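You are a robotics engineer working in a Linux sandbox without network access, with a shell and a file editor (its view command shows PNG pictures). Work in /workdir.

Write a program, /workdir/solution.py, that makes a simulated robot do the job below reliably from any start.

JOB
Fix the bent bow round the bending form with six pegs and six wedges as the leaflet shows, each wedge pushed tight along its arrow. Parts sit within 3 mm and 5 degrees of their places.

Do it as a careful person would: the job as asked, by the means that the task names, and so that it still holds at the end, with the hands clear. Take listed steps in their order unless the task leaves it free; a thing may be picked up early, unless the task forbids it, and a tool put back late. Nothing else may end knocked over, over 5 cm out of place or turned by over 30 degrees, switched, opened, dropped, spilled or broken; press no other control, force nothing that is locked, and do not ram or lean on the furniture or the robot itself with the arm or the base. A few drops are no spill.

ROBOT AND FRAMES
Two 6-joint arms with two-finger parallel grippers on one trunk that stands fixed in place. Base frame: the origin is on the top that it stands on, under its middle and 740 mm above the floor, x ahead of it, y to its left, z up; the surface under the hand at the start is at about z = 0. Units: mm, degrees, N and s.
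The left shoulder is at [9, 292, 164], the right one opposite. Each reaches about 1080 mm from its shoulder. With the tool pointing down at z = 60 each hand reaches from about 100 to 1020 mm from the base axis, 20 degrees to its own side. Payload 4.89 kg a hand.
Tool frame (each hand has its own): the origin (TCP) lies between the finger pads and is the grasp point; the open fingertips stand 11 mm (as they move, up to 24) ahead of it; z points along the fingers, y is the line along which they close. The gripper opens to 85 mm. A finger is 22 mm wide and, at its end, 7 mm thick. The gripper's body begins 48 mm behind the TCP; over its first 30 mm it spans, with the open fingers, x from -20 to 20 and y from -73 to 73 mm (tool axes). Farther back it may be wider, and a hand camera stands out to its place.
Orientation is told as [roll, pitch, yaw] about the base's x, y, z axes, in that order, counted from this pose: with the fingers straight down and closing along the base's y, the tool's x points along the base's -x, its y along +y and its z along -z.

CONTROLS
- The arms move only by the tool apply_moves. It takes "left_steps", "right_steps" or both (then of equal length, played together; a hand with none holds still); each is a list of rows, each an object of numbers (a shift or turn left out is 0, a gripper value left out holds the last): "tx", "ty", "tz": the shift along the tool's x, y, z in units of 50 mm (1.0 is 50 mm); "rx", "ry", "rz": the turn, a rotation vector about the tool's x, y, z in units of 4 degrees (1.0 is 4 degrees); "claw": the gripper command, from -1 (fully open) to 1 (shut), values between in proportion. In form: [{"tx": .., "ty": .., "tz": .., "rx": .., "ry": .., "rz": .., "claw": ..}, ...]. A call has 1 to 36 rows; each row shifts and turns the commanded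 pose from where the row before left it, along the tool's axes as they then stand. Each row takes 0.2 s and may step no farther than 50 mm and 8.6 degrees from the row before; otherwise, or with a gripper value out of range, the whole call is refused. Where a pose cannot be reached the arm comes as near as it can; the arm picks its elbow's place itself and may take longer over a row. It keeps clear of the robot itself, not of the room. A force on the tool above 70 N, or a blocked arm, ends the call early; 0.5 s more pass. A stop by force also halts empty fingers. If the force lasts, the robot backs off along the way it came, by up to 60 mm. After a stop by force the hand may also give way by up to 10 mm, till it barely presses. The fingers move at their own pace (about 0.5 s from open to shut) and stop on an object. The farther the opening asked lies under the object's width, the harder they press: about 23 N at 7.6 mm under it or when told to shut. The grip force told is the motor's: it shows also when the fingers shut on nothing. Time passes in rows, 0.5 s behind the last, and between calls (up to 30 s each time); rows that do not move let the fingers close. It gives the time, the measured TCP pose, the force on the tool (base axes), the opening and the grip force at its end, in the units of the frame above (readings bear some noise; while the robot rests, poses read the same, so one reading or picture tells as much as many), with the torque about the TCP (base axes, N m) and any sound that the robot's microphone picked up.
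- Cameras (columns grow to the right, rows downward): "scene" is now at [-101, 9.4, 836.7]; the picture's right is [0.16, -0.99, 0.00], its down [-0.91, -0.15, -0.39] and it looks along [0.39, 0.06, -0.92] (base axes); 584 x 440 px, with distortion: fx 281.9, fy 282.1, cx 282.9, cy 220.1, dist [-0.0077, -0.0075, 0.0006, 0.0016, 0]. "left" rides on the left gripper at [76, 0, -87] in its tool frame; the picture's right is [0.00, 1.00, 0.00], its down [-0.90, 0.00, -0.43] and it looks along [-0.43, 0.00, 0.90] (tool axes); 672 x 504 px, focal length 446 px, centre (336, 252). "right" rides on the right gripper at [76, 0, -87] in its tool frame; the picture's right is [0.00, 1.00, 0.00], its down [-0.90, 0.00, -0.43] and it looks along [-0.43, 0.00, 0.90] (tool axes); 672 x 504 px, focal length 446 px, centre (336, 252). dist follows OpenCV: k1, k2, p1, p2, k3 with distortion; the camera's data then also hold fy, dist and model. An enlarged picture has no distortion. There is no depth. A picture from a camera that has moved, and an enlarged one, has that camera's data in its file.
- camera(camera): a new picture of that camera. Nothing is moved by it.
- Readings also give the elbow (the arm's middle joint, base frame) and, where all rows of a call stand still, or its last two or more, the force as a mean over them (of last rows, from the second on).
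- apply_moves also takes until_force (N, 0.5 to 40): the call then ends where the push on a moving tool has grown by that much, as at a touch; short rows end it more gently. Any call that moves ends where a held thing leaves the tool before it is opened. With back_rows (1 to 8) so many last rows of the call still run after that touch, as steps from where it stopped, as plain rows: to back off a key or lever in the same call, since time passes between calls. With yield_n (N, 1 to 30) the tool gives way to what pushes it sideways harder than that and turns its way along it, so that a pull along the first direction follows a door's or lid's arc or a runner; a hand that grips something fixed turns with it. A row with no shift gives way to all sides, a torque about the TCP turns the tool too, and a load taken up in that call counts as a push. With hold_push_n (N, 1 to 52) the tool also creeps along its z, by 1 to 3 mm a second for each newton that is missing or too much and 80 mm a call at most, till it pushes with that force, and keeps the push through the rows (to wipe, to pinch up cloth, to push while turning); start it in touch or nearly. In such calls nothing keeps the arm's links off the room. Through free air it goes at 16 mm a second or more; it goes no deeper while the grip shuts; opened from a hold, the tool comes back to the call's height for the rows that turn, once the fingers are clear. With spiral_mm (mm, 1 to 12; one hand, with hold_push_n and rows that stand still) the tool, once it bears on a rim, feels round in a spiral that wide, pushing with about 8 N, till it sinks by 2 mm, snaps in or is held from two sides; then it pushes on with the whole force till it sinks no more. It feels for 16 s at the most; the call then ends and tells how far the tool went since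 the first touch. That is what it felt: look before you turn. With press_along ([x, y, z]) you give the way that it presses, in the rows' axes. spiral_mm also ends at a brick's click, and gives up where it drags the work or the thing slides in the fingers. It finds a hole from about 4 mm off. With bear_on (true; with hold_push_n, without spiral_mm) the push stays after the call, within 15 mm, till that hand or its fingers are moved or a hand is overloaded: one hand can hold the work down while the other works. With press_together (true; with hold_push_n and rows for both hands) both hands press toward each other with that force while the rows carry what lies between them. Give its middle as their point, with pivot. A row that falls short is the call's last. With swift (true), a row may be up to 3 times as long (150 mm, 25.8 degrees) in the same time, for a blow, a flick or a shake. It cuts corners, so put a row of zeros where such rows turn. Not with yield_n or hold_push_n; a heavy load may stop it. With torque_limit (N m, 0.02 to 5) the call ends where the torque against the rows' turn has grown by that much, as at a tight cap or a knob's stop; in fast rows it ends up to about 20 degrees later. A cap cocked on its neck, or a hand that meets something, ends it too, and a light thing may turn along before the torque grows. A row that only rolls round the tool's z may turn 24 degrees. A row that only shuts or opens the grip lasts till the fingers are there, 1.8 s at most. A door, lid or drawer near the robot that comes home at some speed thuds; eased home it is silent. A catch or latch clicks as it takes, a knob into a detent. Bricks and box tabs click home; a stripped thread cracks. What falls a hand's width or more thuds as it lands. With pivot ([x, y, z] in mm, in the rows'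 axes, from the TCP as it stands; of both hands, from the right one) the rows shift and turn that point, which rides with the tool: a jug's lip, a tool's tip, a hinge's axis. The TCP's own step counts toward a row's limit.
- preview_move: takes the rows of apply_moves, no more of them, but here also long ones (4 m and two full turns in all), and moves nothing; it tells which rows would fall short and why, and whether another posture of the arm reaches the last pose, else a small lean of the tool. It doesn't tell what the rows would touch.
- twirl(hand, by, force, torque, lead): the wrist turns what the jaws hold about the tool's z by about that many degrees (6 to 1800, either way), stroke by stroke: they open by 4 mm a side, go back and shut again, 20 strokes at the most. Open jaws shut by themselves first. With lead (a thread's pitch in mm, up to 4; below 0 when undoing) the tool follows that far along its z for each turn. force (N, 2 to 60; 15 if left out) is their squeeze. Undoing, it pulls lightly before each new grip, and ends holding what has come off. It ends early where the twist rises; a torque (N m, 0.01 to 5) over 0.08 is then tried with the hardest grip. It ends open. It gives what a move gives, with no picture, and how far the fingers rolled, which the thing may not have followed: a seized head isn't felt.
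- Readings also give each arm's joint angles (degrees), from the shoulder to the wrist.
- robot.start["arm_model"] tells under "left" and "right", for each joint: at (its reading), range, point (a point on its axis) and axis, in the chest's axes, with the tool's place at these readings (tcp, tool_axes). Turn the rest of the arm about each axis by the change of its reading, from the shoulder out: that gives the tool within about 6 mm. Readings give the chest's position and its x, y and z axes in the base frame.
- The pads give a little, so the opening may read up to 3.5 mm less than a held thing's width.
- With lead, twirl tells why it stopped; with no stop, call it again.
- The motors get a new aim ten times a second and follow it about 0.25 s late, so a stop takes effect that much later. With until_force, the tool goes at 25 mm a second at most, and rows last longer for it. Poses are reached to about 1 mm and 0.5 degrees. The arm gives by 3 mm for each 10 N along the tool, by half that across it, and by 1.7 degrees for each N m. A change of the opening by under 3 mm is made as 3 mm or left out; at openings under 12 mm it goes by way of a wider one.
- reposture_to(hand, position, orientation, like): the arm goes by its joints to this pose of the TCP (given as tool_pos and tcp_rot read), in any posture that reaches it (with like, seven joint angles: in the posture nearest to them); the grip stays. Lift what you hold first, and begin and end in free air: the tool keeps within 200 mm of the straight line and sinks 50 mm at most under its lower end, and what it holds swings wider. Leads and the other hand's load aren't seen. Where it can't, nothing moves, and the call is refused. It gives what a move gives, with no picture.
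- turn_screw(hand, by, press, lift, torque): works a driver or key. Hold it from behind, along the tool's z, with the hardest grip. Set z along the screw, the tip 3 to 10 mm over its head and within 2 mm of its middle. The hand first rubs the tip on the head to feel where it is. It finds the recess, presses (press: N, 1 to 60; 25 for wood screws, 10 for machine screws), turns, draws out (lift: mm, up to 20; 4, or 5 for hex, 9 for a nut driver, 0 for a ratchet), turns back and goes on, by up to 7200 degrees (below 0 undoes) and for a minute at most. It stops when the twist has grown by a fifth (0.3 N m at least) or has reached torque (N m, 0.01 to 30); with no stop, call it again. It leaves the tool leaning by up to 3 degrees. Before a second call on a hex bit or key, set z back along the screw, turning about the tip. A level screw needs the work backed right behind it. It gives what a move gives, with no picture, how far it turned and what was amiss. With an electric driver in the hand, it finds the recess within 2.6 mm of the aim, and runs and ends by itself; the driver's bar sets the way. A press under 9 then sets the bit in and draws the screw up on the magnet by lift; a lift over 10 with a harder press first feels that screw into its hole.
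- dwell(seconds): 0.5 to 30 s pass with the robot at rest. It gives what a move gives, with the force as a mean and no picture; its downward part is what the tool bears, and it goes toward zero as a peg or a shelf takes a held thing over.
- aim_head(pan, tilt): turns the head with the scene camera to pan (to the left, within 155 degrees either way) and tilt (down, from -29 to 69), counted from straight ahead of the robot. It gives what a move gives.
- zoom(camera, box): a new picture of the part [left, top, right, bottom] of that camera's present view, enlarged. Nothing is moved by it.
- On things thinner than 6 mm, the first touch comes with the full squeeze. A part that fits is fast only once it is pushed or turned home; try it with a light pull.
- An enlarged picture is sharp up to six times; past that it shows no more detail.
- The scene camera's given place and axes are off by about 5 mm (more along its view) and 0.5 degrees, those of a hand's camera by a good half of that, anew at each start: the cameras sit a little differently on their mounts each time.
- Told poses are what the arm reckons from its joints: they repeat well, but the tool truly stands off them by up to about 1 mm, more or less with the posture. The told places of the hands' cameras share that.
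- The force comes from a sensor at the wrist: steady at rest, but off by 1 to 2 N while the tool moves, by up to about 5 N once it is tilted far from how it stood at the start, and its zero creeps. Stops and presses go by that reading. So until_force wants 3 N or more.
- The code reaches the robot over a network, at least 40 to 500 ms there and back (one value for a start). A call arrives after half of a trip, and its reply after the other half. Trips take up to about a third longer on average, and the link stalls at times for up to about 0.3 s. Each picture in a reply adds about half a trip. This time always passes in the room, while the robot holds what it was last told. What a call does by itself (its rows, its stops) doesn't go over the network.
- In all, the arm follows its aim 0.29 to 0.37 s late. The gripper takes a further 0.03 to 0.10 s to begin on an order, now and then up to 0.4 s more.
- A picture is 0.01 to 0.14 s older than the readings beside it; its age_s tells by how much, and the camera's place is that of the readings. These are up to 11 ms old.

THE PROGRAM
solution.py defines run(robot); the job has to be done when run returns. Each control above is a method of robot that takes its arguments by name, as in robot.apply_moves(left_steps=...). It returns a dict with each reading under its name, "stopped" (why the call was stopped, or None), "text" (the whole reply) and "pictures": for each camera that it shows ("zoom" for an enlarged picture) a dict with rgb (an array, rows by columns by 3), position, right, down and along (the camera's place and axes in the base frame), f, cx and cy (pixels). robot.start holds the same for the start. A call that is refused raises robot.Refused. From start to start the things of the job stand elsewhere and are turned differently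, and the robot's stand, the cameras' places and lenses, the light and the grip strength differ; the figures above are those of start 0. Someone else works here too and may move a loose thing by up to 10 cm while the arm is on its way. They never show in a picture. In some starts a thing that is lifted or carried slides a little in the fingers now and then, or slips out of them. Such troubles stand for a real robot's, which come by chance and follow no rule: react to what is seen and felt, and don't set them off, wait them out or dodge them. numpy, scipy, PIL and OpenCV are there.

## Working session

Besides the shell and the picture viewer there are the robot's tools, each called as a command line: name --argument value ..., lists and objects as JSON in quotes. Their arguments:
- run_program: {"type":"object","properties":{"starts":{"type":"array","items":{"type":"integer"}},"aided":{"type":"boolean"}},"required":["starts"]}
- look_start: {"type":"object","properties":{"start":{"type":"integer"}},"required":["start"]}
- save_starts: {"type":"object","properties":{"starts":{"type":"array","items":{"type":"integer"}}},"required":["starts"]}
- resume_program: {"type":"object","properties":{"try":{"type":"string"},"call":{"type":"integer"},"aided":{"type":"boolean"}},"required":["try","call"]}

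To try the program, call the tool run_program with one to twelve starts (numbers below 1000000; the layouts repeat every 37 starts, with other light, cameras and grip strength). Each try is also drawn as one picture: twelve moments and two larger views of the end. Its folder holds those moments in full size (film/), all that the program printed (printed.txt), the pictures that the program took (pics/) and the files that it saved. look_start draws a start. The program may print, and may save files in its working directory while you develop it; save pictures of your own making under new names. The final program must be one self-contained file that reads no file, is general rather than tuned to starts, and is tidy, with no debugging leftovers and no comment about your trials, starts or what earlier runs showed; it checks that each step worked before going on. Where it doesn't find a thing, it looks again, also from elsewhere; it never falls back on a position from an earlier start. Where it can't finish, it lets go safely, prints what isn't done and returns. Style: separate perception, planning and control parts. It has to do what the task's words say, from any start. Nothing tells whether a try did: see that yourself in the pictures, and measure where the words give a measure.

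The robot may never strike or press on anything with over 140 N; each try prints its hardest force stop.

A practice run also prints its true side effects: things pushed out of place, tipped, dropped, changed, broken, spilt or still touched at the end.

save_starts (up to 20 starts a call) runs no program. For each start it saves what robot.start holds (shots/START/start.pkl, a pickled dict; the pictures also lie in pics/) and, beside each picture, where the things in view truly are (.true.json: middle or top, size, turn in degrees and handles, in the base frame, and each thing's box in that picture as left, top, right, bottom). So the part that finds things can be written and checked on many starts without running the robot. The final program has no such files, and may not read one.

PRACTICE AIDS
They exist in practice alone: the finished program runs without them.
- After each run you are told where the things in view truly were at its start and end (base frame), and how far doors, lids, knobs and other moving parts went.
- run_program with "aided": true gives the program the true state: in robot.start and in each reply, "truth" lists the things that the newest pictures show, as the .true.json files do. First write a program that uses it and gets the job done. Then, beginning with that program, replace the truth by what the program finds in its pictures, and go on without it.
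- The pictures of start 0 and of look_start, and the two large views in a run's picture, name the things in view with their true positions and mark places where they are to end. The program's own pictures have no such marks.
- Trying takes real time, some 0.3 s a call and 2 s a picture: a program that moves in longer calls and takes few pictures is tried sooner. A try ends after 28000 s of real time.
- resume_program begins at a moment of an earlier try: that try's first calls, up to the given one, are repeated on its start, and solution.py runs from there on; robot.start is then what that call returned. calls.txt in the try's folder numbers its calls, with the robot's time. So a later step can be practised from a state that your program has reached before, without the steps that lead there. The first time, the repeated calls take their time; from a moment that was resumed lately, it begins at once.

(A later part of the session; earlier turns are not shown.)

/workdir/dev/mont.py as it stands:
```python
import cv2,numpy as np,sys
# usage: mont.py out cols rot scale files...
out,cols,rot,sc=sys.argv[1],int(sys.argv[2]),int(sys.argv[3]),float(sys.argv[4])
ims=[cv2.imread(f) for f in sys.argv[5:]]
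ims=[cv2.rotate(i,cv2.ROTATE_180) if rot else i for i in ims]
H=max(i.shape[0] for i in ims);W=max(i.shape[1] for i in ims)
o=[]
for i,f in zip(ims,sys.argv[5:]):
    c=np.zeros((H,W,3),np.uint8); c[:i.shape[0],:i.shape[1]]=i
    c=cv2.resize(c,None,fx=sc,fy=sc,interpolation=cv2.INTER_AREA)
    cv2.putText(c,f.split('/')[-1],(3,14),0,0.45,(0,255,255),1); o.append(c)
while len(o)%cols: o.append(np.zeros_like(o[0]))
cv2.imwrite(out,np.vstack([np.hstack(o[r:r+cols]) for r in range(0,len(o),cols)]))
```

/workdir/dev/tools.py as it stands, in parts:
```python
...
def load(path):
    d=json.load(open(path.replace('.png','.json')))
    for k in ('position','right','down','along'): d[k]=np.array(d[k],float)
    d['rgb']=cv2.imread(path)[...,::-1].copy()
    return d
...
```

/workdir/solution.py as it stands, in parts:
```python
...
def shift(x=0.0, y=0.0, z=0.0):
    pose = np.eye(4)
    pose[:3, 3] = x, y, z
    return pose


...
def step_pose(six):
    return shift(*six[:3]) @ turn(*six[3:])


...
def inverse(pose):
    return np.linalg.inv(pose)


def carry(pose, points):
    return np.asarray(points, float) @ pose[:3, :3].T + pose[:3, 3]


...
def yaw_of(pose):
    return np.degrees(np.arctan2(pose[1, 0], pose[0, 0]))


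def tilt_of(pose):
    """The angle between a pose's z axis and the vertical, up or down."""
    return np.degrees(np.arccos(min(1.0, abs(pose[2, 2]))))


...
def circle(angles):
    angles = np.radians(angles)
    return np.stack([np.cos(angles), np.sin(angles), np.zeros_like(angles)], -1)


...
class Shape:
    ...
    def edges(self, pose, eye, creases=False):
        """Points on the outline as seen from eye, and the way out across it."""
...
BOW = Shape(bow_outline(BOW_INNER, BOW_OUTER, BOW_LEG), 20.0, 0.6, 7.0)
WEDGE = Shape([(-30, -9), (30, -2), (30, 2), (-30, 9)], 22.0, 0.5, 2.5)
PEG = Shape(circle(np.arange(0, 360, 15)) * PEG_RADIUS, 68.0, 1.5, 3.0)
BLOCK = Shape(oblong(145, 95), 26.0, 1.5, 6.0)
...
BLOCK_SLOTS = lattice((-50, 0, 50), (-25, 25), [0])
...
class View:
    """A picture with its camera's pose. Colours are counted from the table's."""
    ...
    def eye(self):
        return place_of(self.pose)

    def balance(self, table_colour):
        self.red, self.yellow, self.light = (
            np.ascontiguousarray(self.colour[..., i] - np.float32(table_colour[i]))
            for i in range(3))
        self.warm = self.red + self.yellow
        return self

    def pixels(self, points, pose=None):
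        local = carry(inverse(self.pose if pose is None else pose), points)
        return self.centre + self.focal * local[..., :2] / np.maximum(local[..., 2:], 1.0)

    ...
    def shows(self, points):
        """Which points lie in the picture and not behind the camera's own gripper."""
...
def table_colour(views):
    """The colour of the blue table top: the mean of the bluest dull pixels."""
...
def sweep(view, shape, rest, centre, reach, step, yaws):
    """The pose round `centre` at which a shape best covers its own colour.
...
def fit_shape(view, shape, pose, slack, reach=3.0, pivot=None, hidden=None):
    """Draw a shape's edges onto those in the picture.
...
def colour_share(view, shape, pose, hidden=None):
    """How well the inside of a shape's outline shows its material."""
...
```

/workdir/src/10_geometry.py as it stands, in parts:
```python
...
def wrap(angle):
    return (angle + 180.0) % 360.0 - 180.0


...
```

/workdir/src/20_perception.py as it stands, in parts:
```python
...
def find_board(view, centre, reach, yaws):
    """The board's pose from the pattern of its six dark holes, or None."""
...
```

View /workdir/dev/a.png

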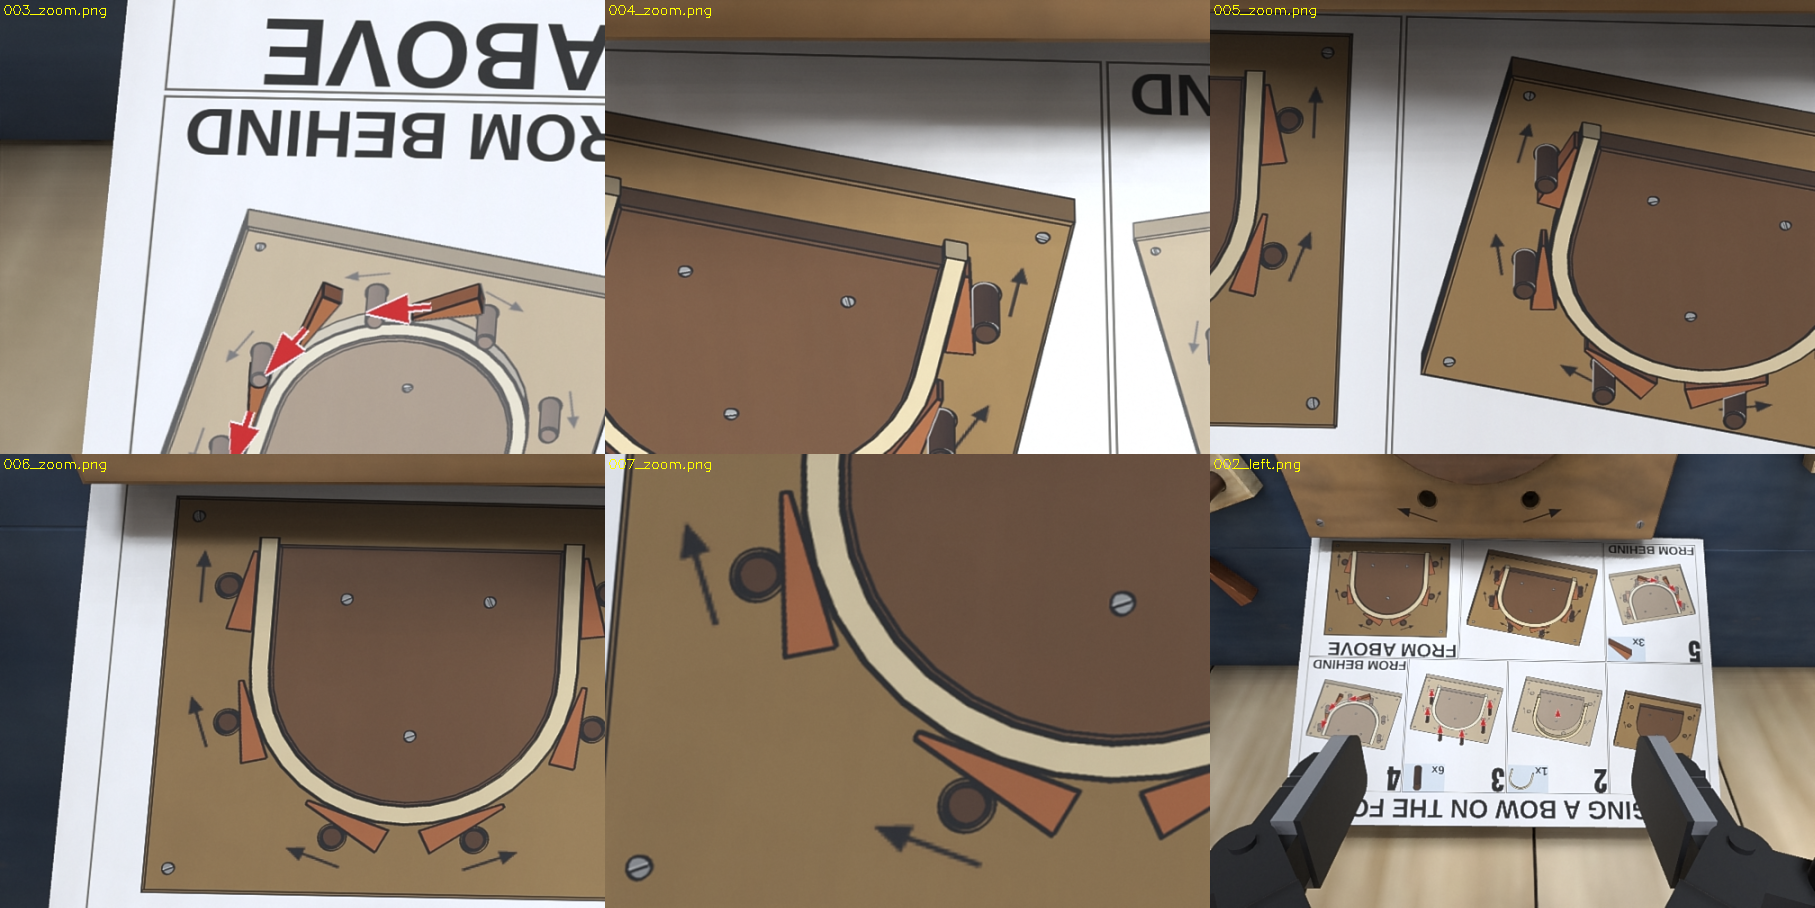

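```bash
cd /workdir && python3 dev/mont.py dev/a.png 3 1 0.9 runs/004_start0/pics/01[1-6]_zoom.png
```

```text
(no output)
```

View /workdir/dev/a.png

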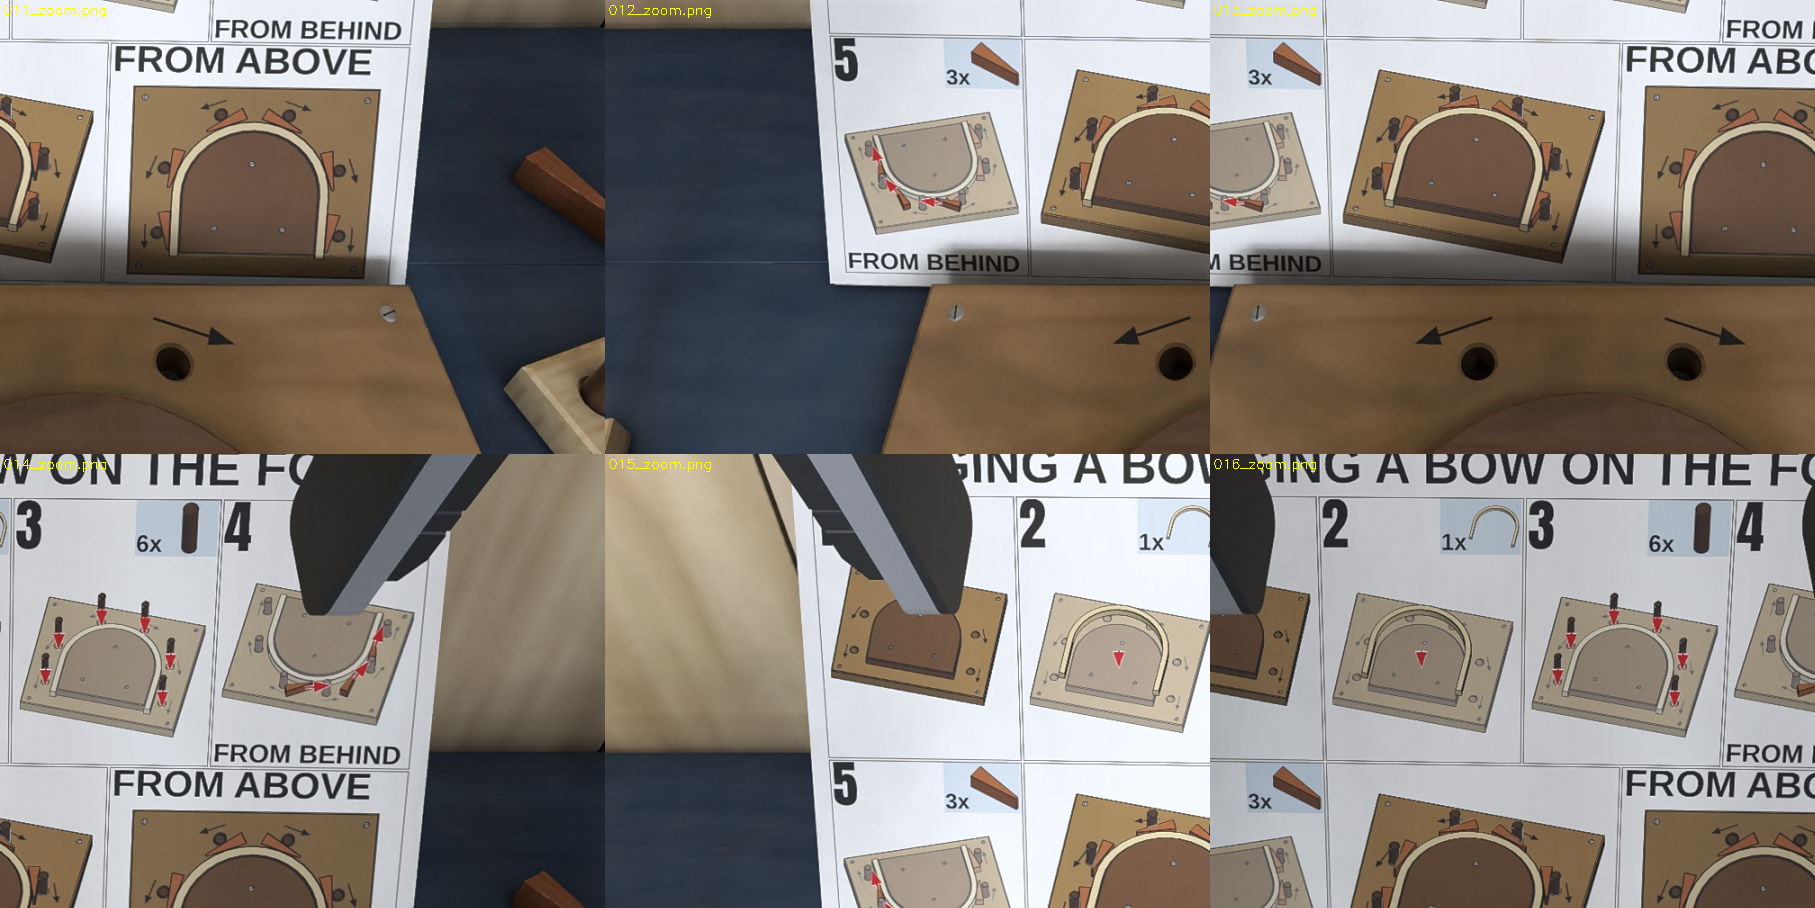

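```bash
cd /workdir && cat dev/t_cal.py; cat runs/005_start0/pics/022_right.json; echo; python3 -c "
import pickle
print(pickle.load(open('dev/ba.pkl','rb')))
s=pickle.load(open('shots/0/start.pkl','rb'))
print(s.keys()); print(s['arm_model']['right']); print(s['text'][:1500])
"; python3 dev/mont.py dev/a.png 3 0 0.9 runs/005_start0/pics/0{18,20}_left.png runs/005_start0/pics/0{22,26,30,33,37,39,41}_right.png
```

```text
import sys,pickle,time; sys.path.insert(0,'.')
from solution import *
import solution as S
np.set_printoptions(suppress=True,precision=2,linewidth=200)
REC=pickle.load(open('runs/006_start0/rec.pkl','rb'))
def tp(r):
    T=np.eye(4); T[:3,:3]=Rotation.from_euler('xyz',r['rot'],degrees=True).as_matrix()@FINGERS_DOWN[:3,:3]; T[:3,3]=r['pos']; return T
for side,sets in(('left',[range(11),(0,1,5,6),(7,4,3,2),(1,3,5,7)]),('right',[range(11,22),(11,12,16,17),(18,15,14,13),(12,14,16,18)])):
    for ids in sets:
        t=time.time()
        V=[View(REC[i]['pic'],np.eye(4),tp(REC[i]),0) for i in ids]
        m,b=calibrate(V,level(355,40,0,1))
        print(side,list(ids)[:4],place_of(m),rotation_of(m),place_of(b),round(yaw_of(b),2),round(time.time()-t,1))
    for i in sets[0]:
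        v=View(REC[i]['pic'],m,tp(REC[i]),0)
        c=lambda P:np.median(v.sample(v.colour,carry(b,P)[None])[0][v.shows(carry(b,P))],axis=0)
        tc=table_colour([v]); r=inverse(b)@refine_board(v,b)
        print(i,tc,'board',c(lattice(range(-100,100,10),(-160,160,115,-115),[30]))-tc,'form',c(lattice(range(-60,60,10),range(-60,60,10),[54]))-tc,place_of(r)[:2],round(yaw_of(r),2))
for s in range(37):
    st=pickle.load(open(f'shots/{s}/start.pkl','rb')); v=View(st['pictures']['scene'],np.eye(4))
    b=find_board(v,(350,0),250,np.arange(-20,21,2)); print(s,None if b is None else (b[:2,3].round().tolist(),round(yaw_of(b))),end='; ')
{"position": [226.8, -236.3, 211.1], "right": [-0.0021, 1.0, -0.0036], "down": [1.0, 0.0021, -0.0004], "along": [-0.0004, -0.0036, -1.0], "f": 446.0, "cx": 336.0, "cy": 252.0, "age_s": 0.037}
({'left': array([ 3.4293043 ,  1.29234754, -6.47671705, -0.40297291,  0.35047499,
       -0.18416135]), 'right': array([ 2.37878105, -1.51634363,  3.02342405,  0.07934416,  0.04422755,
        0.31930013])}, array([[ 292.4123205 ,  178.66673001,   29.462576  ],
       [ 393.15951685,  172.21844591,   29.23536933],
       [ 474.71729766,   94.75461801,   29.66362972],
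       [ 474.81527075,   -2.30823983,   29.81716864],
       [ 393.54759419,  -80.04557336,   28.82200244],
       [ 292.84881017,  -86.85449101,   28.7811721 ],
       [ 240.49191479,  203.38903803,   31.1217139 ],
       [ 498.71084675,  204.04520107,   31.13564647],
       [ 499.83557954, -112.43537684,   29.13902537],
       [ 240.74091352, -111.72783165,   30.46201489],
       [ 300.73801565,   95.89867495,   54.62124632],
       [ 300.89882112,   -4.04370133,   54.4961664 ],
       [ 400.97876827,   46.11328557,   54.7462111 ]]))
dict_keys(['stopped', 'text', 't', 'left_tool_pos', 'left_tcp_rot', 'left_ft_force', 'left_ft_torque', 'left_gripper_width', 'left_gripper_force', 'left_joint angles', 'left_elbow', 'right_tool_pos', 'right_tcp_rot', 'right_ft_force', 'right_ft_torque', 'right_gripper_width', 'right_gripper_force', 'right_joint angles', 'right_elbow', 'chest position', 'chest axes', 'head pan, tilt', 'pictures', 'arm_model'])
{'at': [-21.37, -13.59, 0.0, 112.71, 99.26, 90.05, -21.55], 'range': [[-170.0, 170.0], [-95.0, 112.0], [0.0, 0.0], [2.0, 164.0], [-66.0, 273.0], [-170.0, 170.0], [-175.0, 175.0]], 'point': [[60.0, -420.0, 0.0], [110.3, -291.5, 0.0], [110.3, -291.5, 0.0], [-30.4, -377.1, 413.1], [330.0, -518.1, 351.0], [376.3, -399.9, 351.0], [469.6, -436.5, 251.3]], 'axis': [[0.0, 0.0, 1.0], [0.3644, 0.9312, 0.0], [0.0, 0.0, 0.0], [0.3644, 0.9312, 0.0], [-0.3644, -0.9312, 0.0], [-0.9312, 0.3644, -0.0026], [0.002, -0.0018, -1.0]], 'slides': [False, False, False, False, False, False, False], 'tcp': [469.9, -436.8, 109.2], 'tool_axes': [[-1.0, -0.0032, -0.002], [-0.0032, 1.0, -0.0018], [0.002, -0.0018, -1.0]]}
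t: 0.0
left_tool_pos: [554.7, 79.6, 309.1]
left_tcp_rot: [0.0, 0.0, 0.0]
left_ft_force: [0.0, 0.0, 0.0]
left_ft_torque: [0.0, 0.0, 0.0]
left_gripper_width: 85.3
left_gripper_force: 0.0
left_joint angles: [21.7, 12.9, 0.0, 81.1, 93.9, 90.0, 21.7]
left_elbow: [144.9, 379.1, 578.0]
right_tool_pos: [470.1, -436.6, 273.3]
right_tcp_rot: [-0.1, -0.1, 0.2]
right_ft_force: [0.0, 0.0, 0.0]
right_ft_torque: [0.0, 0.0, 0.0]
right_gripper_width: 85.3
right_gripper_force: 0.0
right_joint angles: [-21.4, -13.6, 0.0, 112.7, 99.3, 90.1, -21.6]
right_elbow: [-30.1, -377.1, 576.9]
chest position: [0.1, 0.1, 163.9]
chest axes: [[1.0, 0.0004, 0.0], [-0.0004, 1.0, 0.0], [0.0, 0.0, 1.0]]
head pan, tilt: [9.2, 66.9]
```

View /workdir/dev/a.png

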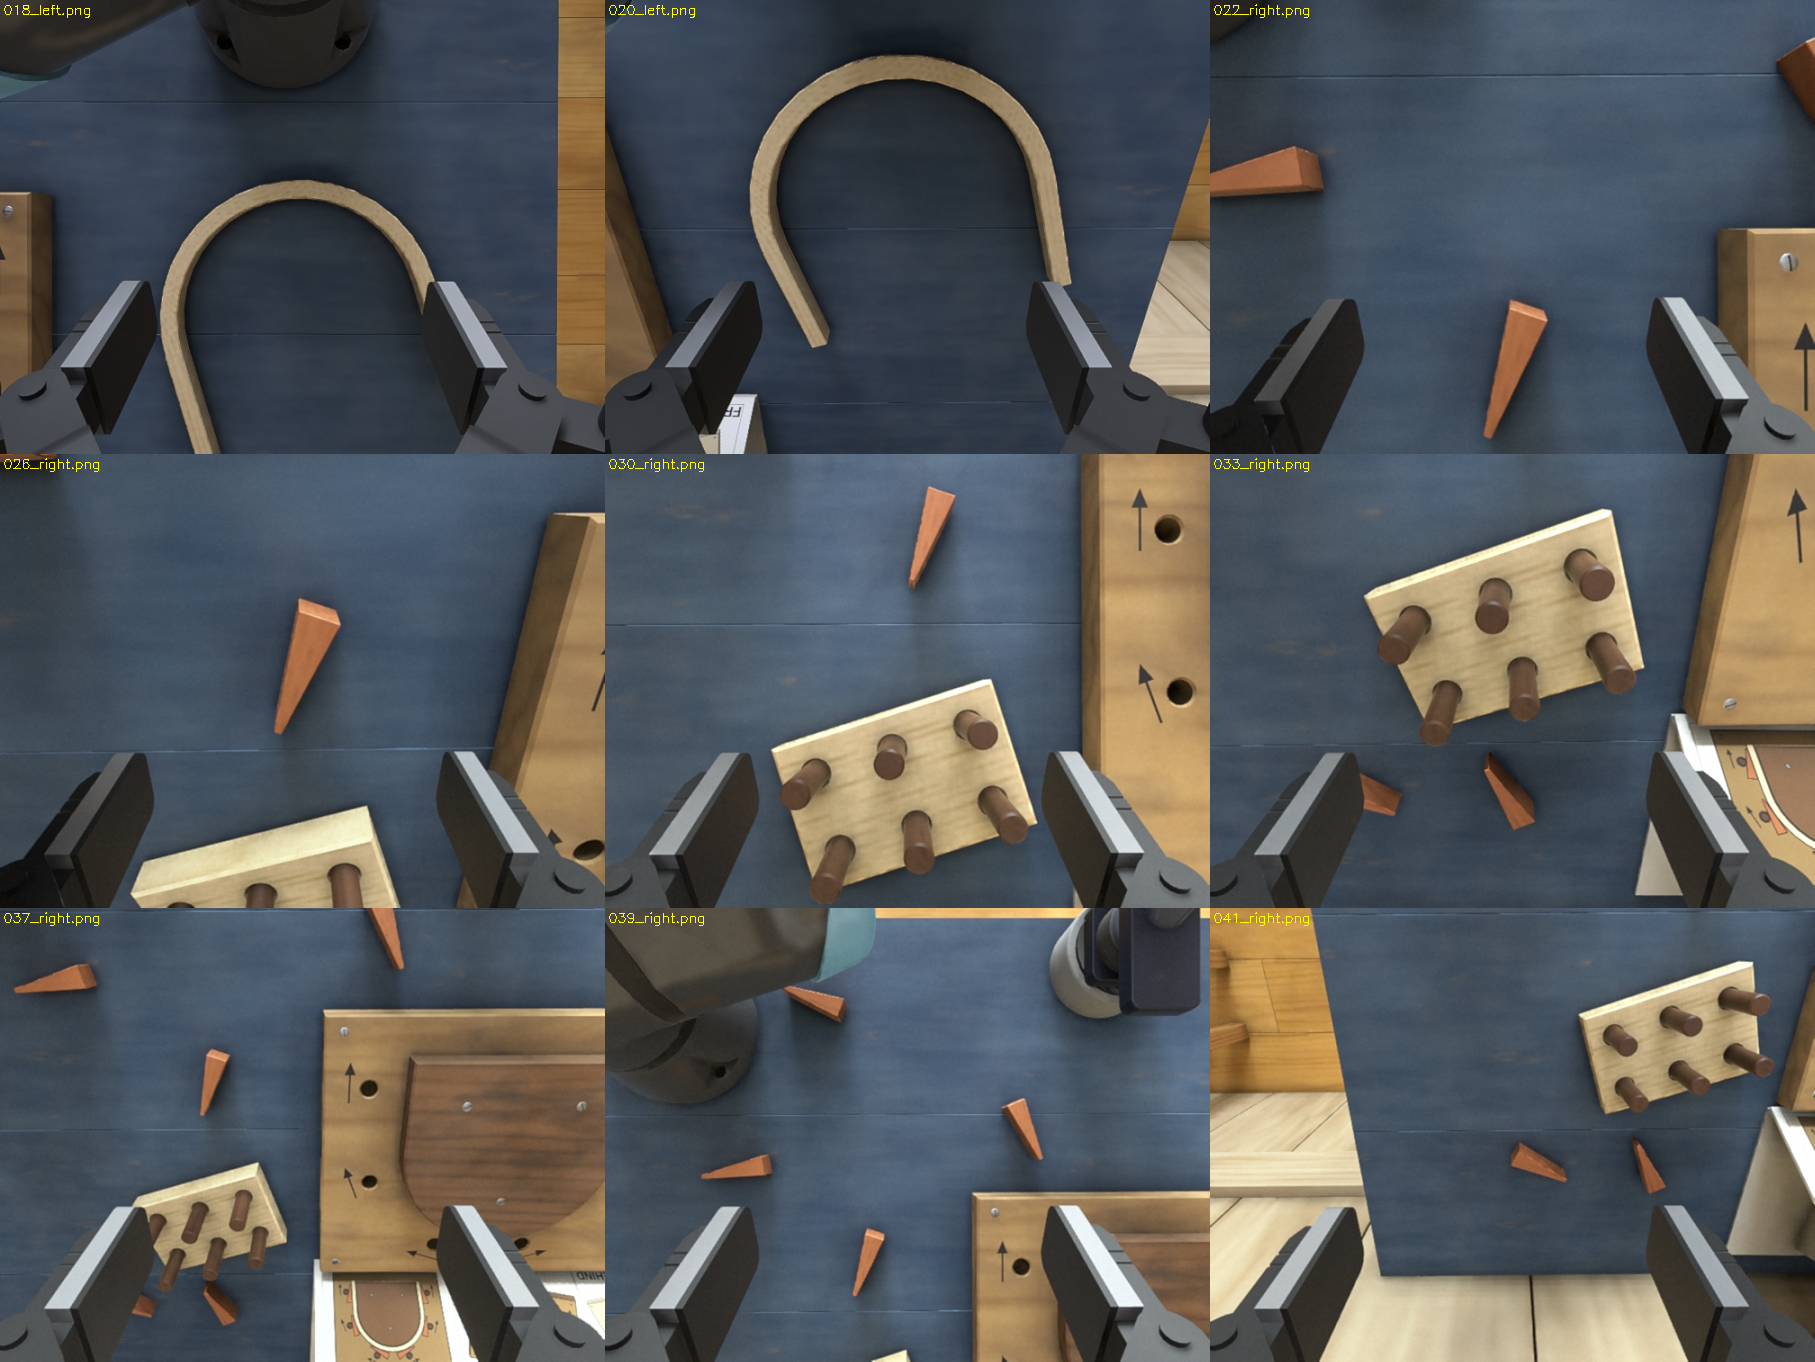

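```bash
cd /workdir && cat > dev/viz.py <<'E'
import sys; sys.path.insert(0,'/workdir'); sys.path.insert(0,'/workdir/dev')
import numpy as np, cv2
from solution import *
from tools import load
np.set_printoptions(suppress=True,precision=2,linewidth=200)
def tool_of(pic):
    told=View(pic,np.eye(4)).told
    c,s=np.cos(np.radians(25.4)),np.sin(np.radians(25.4))
    M=np.eye(4); M[:3,0]=(0,1,0); M[:3,1]=(-c,0,-s); M[:3,2]=(-s,0,c); M[:3,3]=(76.4,0,-87)
    return told@inverse(M)
def draw(im,view,shape,pose,k=1,col=(0,255,0)):
    for cr,cc in((False,col),(True,(255,255,0))):
        p,_=shape.edges(pose,view.eye,cr)
        for u,v in view.pixels(p):
            if abs(u)<5000 and abs(v)<5000: cv2.circle(im,(int(round(((u+.5)*k-.5)*8)),int(round(((v+.5)*k-.5)*8))),6,cc,-1,cv2.LINE_AA,3)
def say(p): return f"({p[0,3]:.1f},{p[1,3]:.1f},{p[2,3]:.1f}) yaw {yaw_of(p):.1f} tilt {tilt_of(p):.1f}"
E
cat > dev/t_fit.py <<'E'
from viz import *
import pickle,time
M=pickle.load(open('dev/ba.pkl','rb'))[0]
outs=[]
def V(n,side):
    pic=load(f'runs/005_start0/pics/{n}_{side}.png'); v=View(pic,step_pose(M[side]),tool_of(pic),85); v.balance(table_colour([v])); return v,pic['rgb'].copy()
for n in('018','020'):
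    v,im=V(n,'left'); t=time.time()
    p,s=sweep(v,BOW,shift(z=10),(350,410),60,5,np.arange(0,360,4)); t1=time.time()
    f=fit_shape(v,BOW,p,(8,8,0,0,0,5),5); print(n,say(p),round(s,2),say(f.pose),f[1:],carry(f.pose,(9.5,0,0)),colour_share(v,BOW,f.pose),round(t1-t,2),round(time.time()-t1,2))
    draw(im,v,BOW,f.pose); outs.append(im)
W=[(35,-287,-110),(294,-237,-19),(582,-257,-153),(583,-368,63),(164,-78,24),(190,-370,0)]
for n in('022','026','030','033','037','039','041'):
    v,im=V(n,'right')
    for w in W:
        if not v.shows(np.array([w[0],w[1],11.])): continue
        t=time.time()
        p,s=sweep(v,WEDGE,shift(z=11),(w[0]+5,w[1]-7),20,2,np.arange(0,360,8)); t1=time.time()
        f=fit_shape(v,WEDGE,p,(4,4,0,0,0,8),3); print(n,w,say(p),round(s,2),say(f.pose),np.round(f[1:],2),round(colour_share(v,WEDGE,f.pose),2),round(t1-t,2),round(time.time()-t1,2))
        draw(im,v,WEDGE,f.pose)
    if n in('030','033','041','037'):
        p,s=sweep(v,BLOCK,shift(z=13),(440,-240),40,4,np.arange(0,180,4))
        f=fit_shape(v,BLOCK,p,(8,8,0,0,0,5),4); print(n,'block',say(p),round(s,2),say(f.pose),f[1:],colour_share(v,BLOCK,f.pose))
        draw(im,v,BLOCK,f.pose)
        for sl in BLOCK_SLOTS:
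            g=fit_shape(v,PEG,shift(*carry(f.pose,sl)[:2],40),(1.5,1.5,0,0,0,0),2); print('   peg',say(g.pose),np.round(g[1:],2),round(colour_share(v,PEG,g.pose),2))
            draw(im,v,PEG,g.pose)
    outs.append(im)
cv2.imwrite('dev/a.png',np.vstack([np.hstack(outs[i:i+3]) for i in(0,3,6)])[...,::-1])
E
python3 dev/t_fit.py
```

```text
018 (330.0,435.0,10.0) yaw -164.0 tilt 0.0 0.65 (328.3,433.1,10.0) yaw -163.4 tilt 0.0 (np.float32(0.97498786), np.float64(0.6790123456790124)) [319.21 430.35  10.  ] 0.8404737114906311 0.6 0.01
020 (330.0,435.0,10.0) yaw -164.0 tilt 0.0 0.86 (328.7,433.2,10.0) yaw -162.9 tilt 0.0 (np.float32(0.97213763), np.float64(0.9640718562874252)) [319.67 430.45  10.  ] 0.866036057472229 0.61 0.02
022 (294, -237, -19) (293.0,-236.0,11.0) yaw -16.0 tilt 0.0 0.9 (293.7,-236.8,11.0) yaw -18.7 tilt 0.0 [0.97 1.  ] 0.95 0.15 0.01
022 (190, -370, 0) (201.0,-365.0,11.0) yaw -80.0 tilt 0.0 0.92 (201.5,-363.4,11.0) yaw -79.3 tilt 0.0 [0.96 0.74] 1.0 0.15 0.01
026 (294, -237, -19) (293.0,-236.0,11.0) yaw -16.0 tilt 0.0 0.85 (294.0,-236.5,11.0) yaw -18.9 tilt 0.0 [0.95 1.  ] 0.93 0.16 0.01
030 (294, -237, -19) (295.0,-238.0,11.0) yaw -16.0 tilt 0.0 0.73 (293.5,-237.3,11.0) yaw -18.6 tilt 0.0 [0.88 1.  ] 0.79 0.15 0.01
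030 block (456.0,-252.0,13.0) yaw 108.0 tilt 0.0 0.7 (452.8,-252.0,13.0) yaw 107.6 tilt 0.0 (np.float32(0.8383759), np.float64(1.0)) 0.6076035499572754
   peg (492.3,-292.2,40.0) yaw -0.0 tilt 0.0 [0.62 1.  ] 0.83
   peg (444.3,-307.4,40.0) yaw -0.0 tilt 0.0 [0.73 1.  ] 0.85
   peg (477.3,-244.2,40.0) yaw 0.0 tilt 0.0 [0.68 1.  ] 0.89
   peg (429.2,-259.4,40.0) yaw 0.0 tilt 0.0 [0.93 1.  ] 0.96
   peg (462.0,-196.1,40.0) yaw 0.0 tilt 0.0 [0.73 1.  ] 0.78
   peg (413.9,-211.4,40.0) yaw 0.0 tilt 0.0 [0.86 1.  ] 0.95
033 (582, -257, -153) (585.0,-256.0,11.0) yaw -152.0 tilt 0.0 0.95 (583.4,-255.9,11.0) yaw -153.2 tilt 0.0 [0.87 1.  ] 0.98 0.16 0.01
033 block (456.0,-252.0,13.0) yaw 108.0 tilt 0.0 0.7 (452.9,-251.4,13.0) yaw 107.6 tilt 0.0 (np.float32(0.83054316), np.float64(1.0)) 0.6852799654006958
   peg (492.5,-291.8,40.0) yaw -0.0 tilt 0.0 [0.62 1.  ] 0.8
   peg (444.3,-306.9,40.0) yaw 0.0 tilt 0.0 [0.71 1.  ] 0.75
   peg (477.4,-243.7,40.0) yaw -0.0 tilt 0.0 [0.64 1.  ] 0.77
   peg (429.1,-258.9,40.0) yaw 0.0 tilt 0.0 [0.73 1.  ] 0.93
   peg (462.1,-195.7,40.0) yaw 0.0 tilt 0.0 [0.67 1.  ] 0.64
   peg (413.9,-210.9,40.0) yaw -0.0 tilt 0.0 [0.7 1. ] 0.83
037 (294, -237, -19) (295.0,-238.0,11.0) yaw -16.0 tilt 0.0 0.73 (293.7,-237.3,11.0) yaw -19.2 tilt 0.0 [0.98 1.  ] 0.86 0.15 0.01
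037 (582, -257, -153) (585.0,-256.0,11.0) yaw -152.0 tilt 0.0 0.87 (583.9,-256.7,11.0) yaw -153.8 tilt 0.0 [0.89 1.  ] 0.95 0.15 0.01
037 (164, -78, 24) (165.0,-77.0,11.0) yaw 24.0 tilt 0.0 0.8 (164.2,-78.0,11.0) yaw 24.1 tilt 0.0 [0.93 0.7 ] 0.98 0.13 0.01
037 (190, -370, 0) (203.0,-365.0,11.0) yaw -80.0 tilt 0.0 0.95 (201.9,-363.5,11.0) yaw -79.3 tilt 0.0 [0.97 1.  ] 0.99 0.16 0.01
037 block (452.0,-252.0,13.0) yaw 108.0 tilt 0.0 0.71 (453.2,-251.8,13.0) yaw 107.6 tilt 0.0 (np.float32(0.87235206), np.float64(0.8181818181818182)) 0.8229729533195496
   peg (492.9,-292.5,40.0) yaw -0.0 tilt 0.0 [0.7 1. ] 0.74
   peg (443.5,-306.8,40.0) yaw -0.0 tilt 0.0 [0.45 0.5 ] 0.39
   peg (477.8,-244.6,40.0) yaw -0.0 tilt 0.0 [0.7 1. ] 0.73
   peg (429.4,-259.6,40.0) yaw 0.0 tilt 0.0 [0.72 1.  ] 0.73
   peg (462.1,-196.6,40.0) yaw 0.0 tilt 0.0 [0.62 1.  ] 0.73
   peg (414.3,-211.7,40.0) yaw -0.0 tilt 0.0 [0.69 1.  ] 0.69
039 (35, -287, -110) (34.0,-288.0,11.0) yaw -112.0 tilt 0.0 0.84 (34.6,-287.7,11.0) yaw -110.6 tilt 0.0 [0.87 1.  ] 0.9 0.15 0.01
039 (294, -237, -19) (301.0,-238.0,11.0) yaw -16.0 tilt 0.0 0.74 (297.9,-238.6,11.0) yaw -18.8 tilt 0.0 [0.91 1.  ] 0.81 0.16 0.01
039 (164, -78, 24) (165.0,-77.0,11.0) yaw 24.0 tilt 0.0 0.86 (163.1,-78.5,11.0) yaw 24.2 tilt 0.0 [0.9 1. ] 0.86 0.15 0.01
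039 (190, -370, 0) (203.0,-365.0,11.0) yaw -80.0 tilt 0.0 0.95 (201.9,-364.1,11.0) yaw -79.5 tilt 0.0 [0.97 1.  ] 0.98 0.18 0.01
041 (582, -257, -153) (583.0,-256.0,11.0) yaw -152.0 tilt 0.0 0.93 (582.7,-256.4,11.0) yaw -153.2 tilt 0.0 [0.93 1.  ] 0.95 0.15 0.01
041 (583, -368, 63) (584.0,-369.0,11.0) yaw 64.0 tilt 0.0 0.92 (583.1,-368.2,11.0) yaw 62.7 tilt 0.0 [0.94 1.  ] 0.97 0.15 0.01
041 block (452.0,-252.0,13.0) yaw 108.0 tilt 0.0 0.66 (453.0,-252.2,13.0) yaw 107.6 tilt 0.0 (np.float32(0.838769), np.float64(1.0)) 0.6984382271766663
   peg (492.1,-292.1,40.0) yaw 0.0 tilt 0.0 [0.64 1.  ] 0.75
   peg (444.4,-307.2,40.0) yaw 0.0 tilt 0.0 [0.74 1.  ] 0.74
   peg (476.8,-244.3,40.0) yaw 0.0 tilt 0.0 [0.64 1.  ] 0.72
   peg (429.0,-259.4,40.0) yaw -0.0 tilt 0.0 [0.73 1.  ] 0.72
   peg (461.8,-196.2,40.0) yaw -0.0 tilt 0.0 [0.66 1.  ] 0.71
   peg (413.9,-211.6,40.0) yaw -0.0 tilt 0.0 [0.69 1.  ] 0.64
```

View /workdir/dev/a.png

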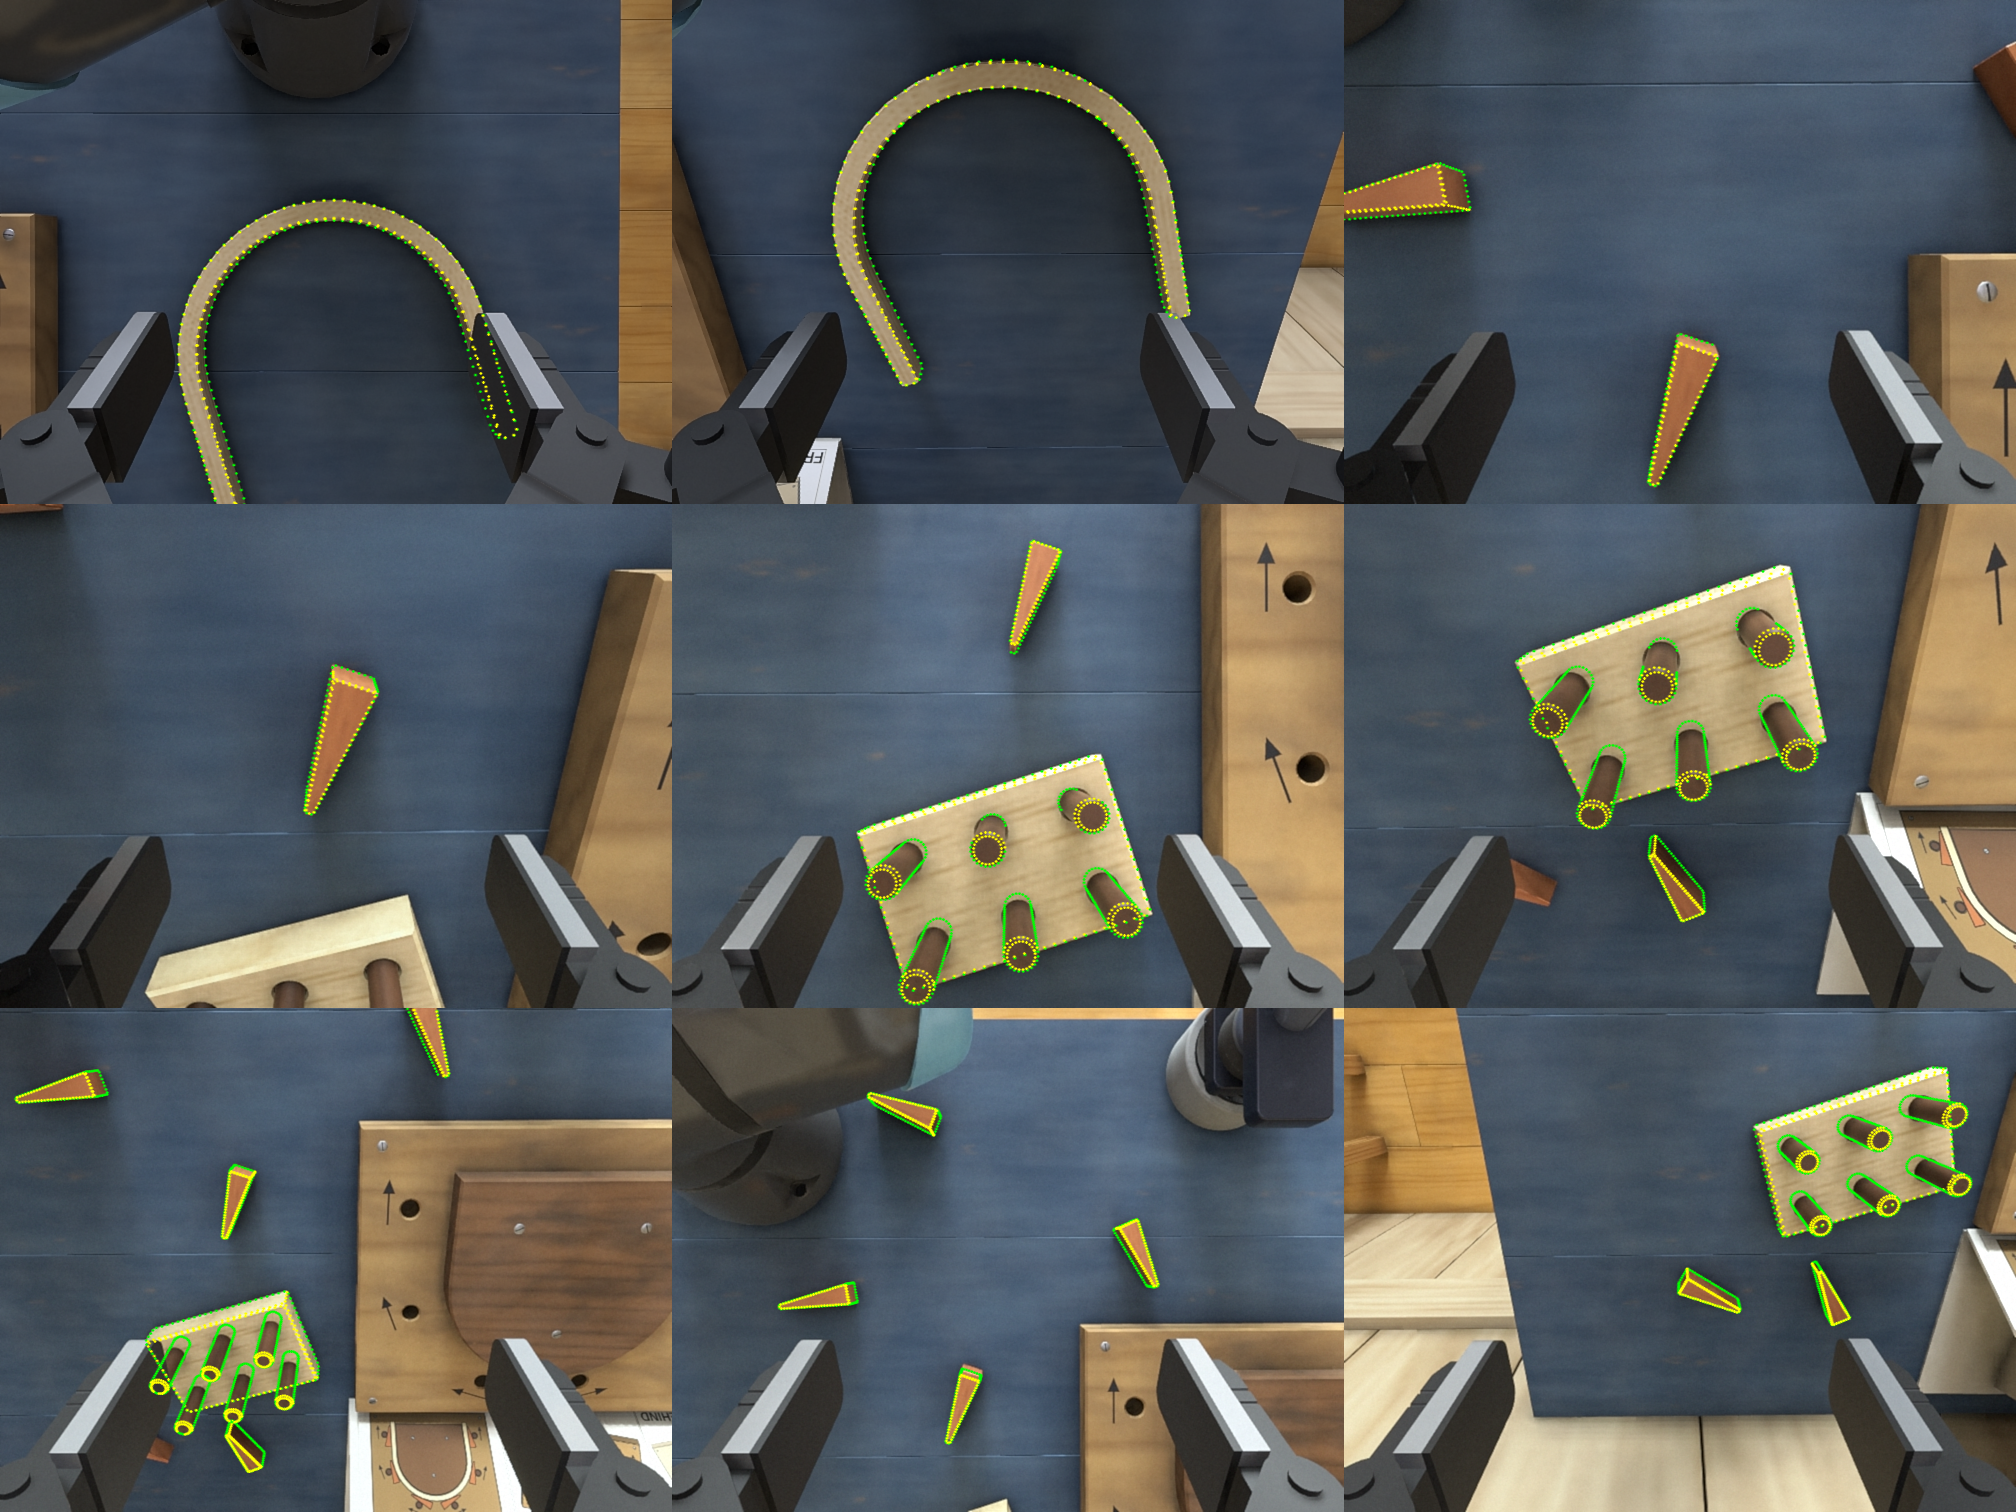

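```bash
cd /workdir && cat > dev/layouts.py <<'E'
from viz import *
import json,glob,pickle
def truth(s):
    out=[]
    for f in sorted(glob.glob(f'shots/{s}/pics/*.true.json')):
        for t in json.load(open(f))['things']:
            if not any(o['name']==t['name'] and o['centre']==t['centre'] for o in out): out.append(t)
    return out
if __name__=='__main__':
  for s in range(37):
    T=truth(s); st=pickle.load(open(f'shots/{s}/start.pkl','rb')); v=View(st['pictures']['scene'],np.eye(4))
    b=find_board(v,(350,0),250,np.arange(-20,21,2))
    line=f"{s:2d} B({b[0,3]:.0f},{b[1,3]:.0f}) "
    for t in T:
        if 'bow' in t['name']:
            h=t['yaw']+90; c=np.array(t['centre'][:2])+97.7*circle(np.array(h))[:2]
            line+=f"bow({t['centre'][0]:.0f},{t['centre'][1]:.0f},h{wrap(h):.0f}) r={np.hypot(c[0]-60,c[1]-420):.0f} "
    line+='W:'+' '.join(f"({t['centre'][0]:.0f},{t['centre'][1]:.0f}){'*' if np.hypot(t['centre'][0]-60,t['centre'][1]+420)<270 else ''}{'m' if np.hypot(*t['centre'][:2])<160 else ''}" for t in T if 'wedge' in t['name'])
    print(line)
E
python3 dev/layouts.py
```

```text
 0 B(334,48) bow(321,430,h-163) r=169 W:(35,-287)* (294,-237) (582,-257) (583,-368) (164,-78)
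 1 B(360,48) bow(340,397,h-100) r=289 W:(400,-449) (524,-440) (282,-297)* (327,-211) (181,-231)* (257,-201)
 2 B(352,44) bow(305,459,h-57) r=301 W:(371,-180) (213,-65) (125,-138) (331,-384) (357,-256) (90,-244)*
 3 B(340,52) bow(317,449,h-170) r=161 W:(373,-195) (168,-22) (277,-228) (328,-301) (660,-295)
 4 B(352,86) bow(358,451,h16) r=396 W:(221,-248)* (271,-154) (108,-62)m (207,-349)* (168,-142) (505,-341)
 5 B(356,-74) bow(367,299,h11) r=416 W:(262,-428)* (578,-318) (149,-242)* (565,-508) (251,-259)*
 6 B(345,49) bow(329,440,h-110) r=246 W:(465,-393) (124,-108) (316,-411)* (240,-187) (288,-270) (552,-335)
 7 B(357,54) bow(314,415,h-30) r=343 W:(162,-195)* (315,-405)* (457,-406) (144,-26)m (299,-219) (583,-240)
 8 B(351,-58) bow(249,259,h175) r=178 W:(286,-330)* (464,-490) (674,-349) (157,-240)* (232,-525)*
 9 B(292,102) bow(432,464,h-43) r=444 W:(181,-223)* (248,-123) (273,-260)* (535,-271) (78,-57)m (247,-347)*
10 B(306,97) bow(321,478,h-49) r=325 W:(251,-160) (527,-226) (255,-361)* (128,-132) (262,-246)* (366,-388)
11 B(350,58) bow(406,431,h-122) r=303 W:(235,-317)* (290,-174) (521,-370) (286,-236) (583,-262) (176,-173)
12 B(363,46) bow(335,451,h-115) r=241 W:(255,-300)* (260,-419)* (400,-388) (594,-271)
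13 B(345,48) bow(288,401,h-147) r=163 W:(286,-208) (363,-350) (188,-182) (197,-271)* (376,-223)
14 B(348,49) bow(346,435,h28) r=377 W:(284,-227) (358,-350) (199,-182) (144,39)m (303,-431)* (167,-20)
15 B(346,42) bow(326,449,h136) r=218 W:(176,-117) (272,-219) (285,-320)* (143,-204)* (365,-382) (438,-205)
16 B(350,102) bow(260,467,h-88) r=210 W:(214,-113) (286,-171) (495,-246) (516,-366) (150,-163)
17 B(354,-68) bow(276,312,h39) r=296 W:(338,-566) (177,-174) (414,-512) (286,-284)* (342,-344)
18 B(296,-4) bow(312,332,h167) r=170 W:(273,-343)* (114,-181)* (336,-249) (229,-291)* (195,-219)*
19 B(291,1) bow(339,335,h-164) r=216 W:(88,-208)* (376,-470) (86,-86)m (624,-319)
20 B(346,43) bow(408,396,h-72) r=396 W:(309,-195) (222,-254)* (123,-35)m (503,-435) (235,-366)* (520,-350)
21 B(360,42) bow(359,375,h101) r=285 W:(90,-91)m (313,-384)* (447,-456) (581,-335) (298,-241)
22 B(356,-18) bow(397,355,h174) r=246 W:(638,-310) (265,-286)* (242,-199) (492,-476) (158,-125)
23 B(351,50) bow(372,429,h-179) r=214 W:(196,-201)* (75,-275)* (251,-346)* (293,-212) (101,-15)m (387,-320)
24 B(357,-4) bow(249,371,h-170) r=114 W:(192,-141) (360,-459) (255,-223) (140,-283)*
25 B(340,49) bow(469,449,h131) r=360 W:(386,-223) (374,-409) (181,-105) (262,-185) (347,-334) (175,-212)*
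26 B(352,54) bow(298,418,h-101) r=240 W:(321,-187) (389,-259) (455,-432) (229,-354)* (165,-213)* (239,-441)*
27 B(300,96) bow(261,425,h-71) r=249 W:(279,-355)* (188,-148) (497,-364) (280,-96) (61,-190)* (552,-206)
28 B(352,52) bow(320,456,h-146) r=180 W:(421,-344) (92,-169)* (164,-263)* (271,-204) (242,-257)*
29 B(357,-52) bow(279,260,h-80) r=348 W:(389,-430) (353,-328) (123,-191)* (426,-544)
30 B(348,46) bow(330,428,h-49) r=341 W:(125,-267)* (377,-488) (312,-244) (232,-262)* (297,-151) (138,-169)*
31 B(350,54) bow(392,398,h-180) r=235 W:(145,24)m (160,-137) (227,-172) (554,-335) (256,-419)* (361,-391)
32 B(334,49) bow(345,408,h-59) r=349 W:(283,-304)* (306,-211) (368,-335) (336,-406) (71,-251)* (128,-137)
33 B(351,46) bow(409,465,h-77) r=374 W:(338,-270) (262,-296)* (363,-334) (285,-426)* (243,-166)
34 B(238,96) bow(407,476,h79) r=396 W:(148,-185)* (241,-403)* (41,-250)* (217,-141) (260,-157) (239,-316)*
35 B(352,44) bow(468,453,h132) r=359 W:(274,-409)* (309,-262) (386,-160) (165,-6) (99,-210)* (252,-161)
36 B(345,44) bow(381,467,h-33) r=403 W:(88,-254)* (288,-291)* (304,-184) (157,-56) (308,-377)*
```

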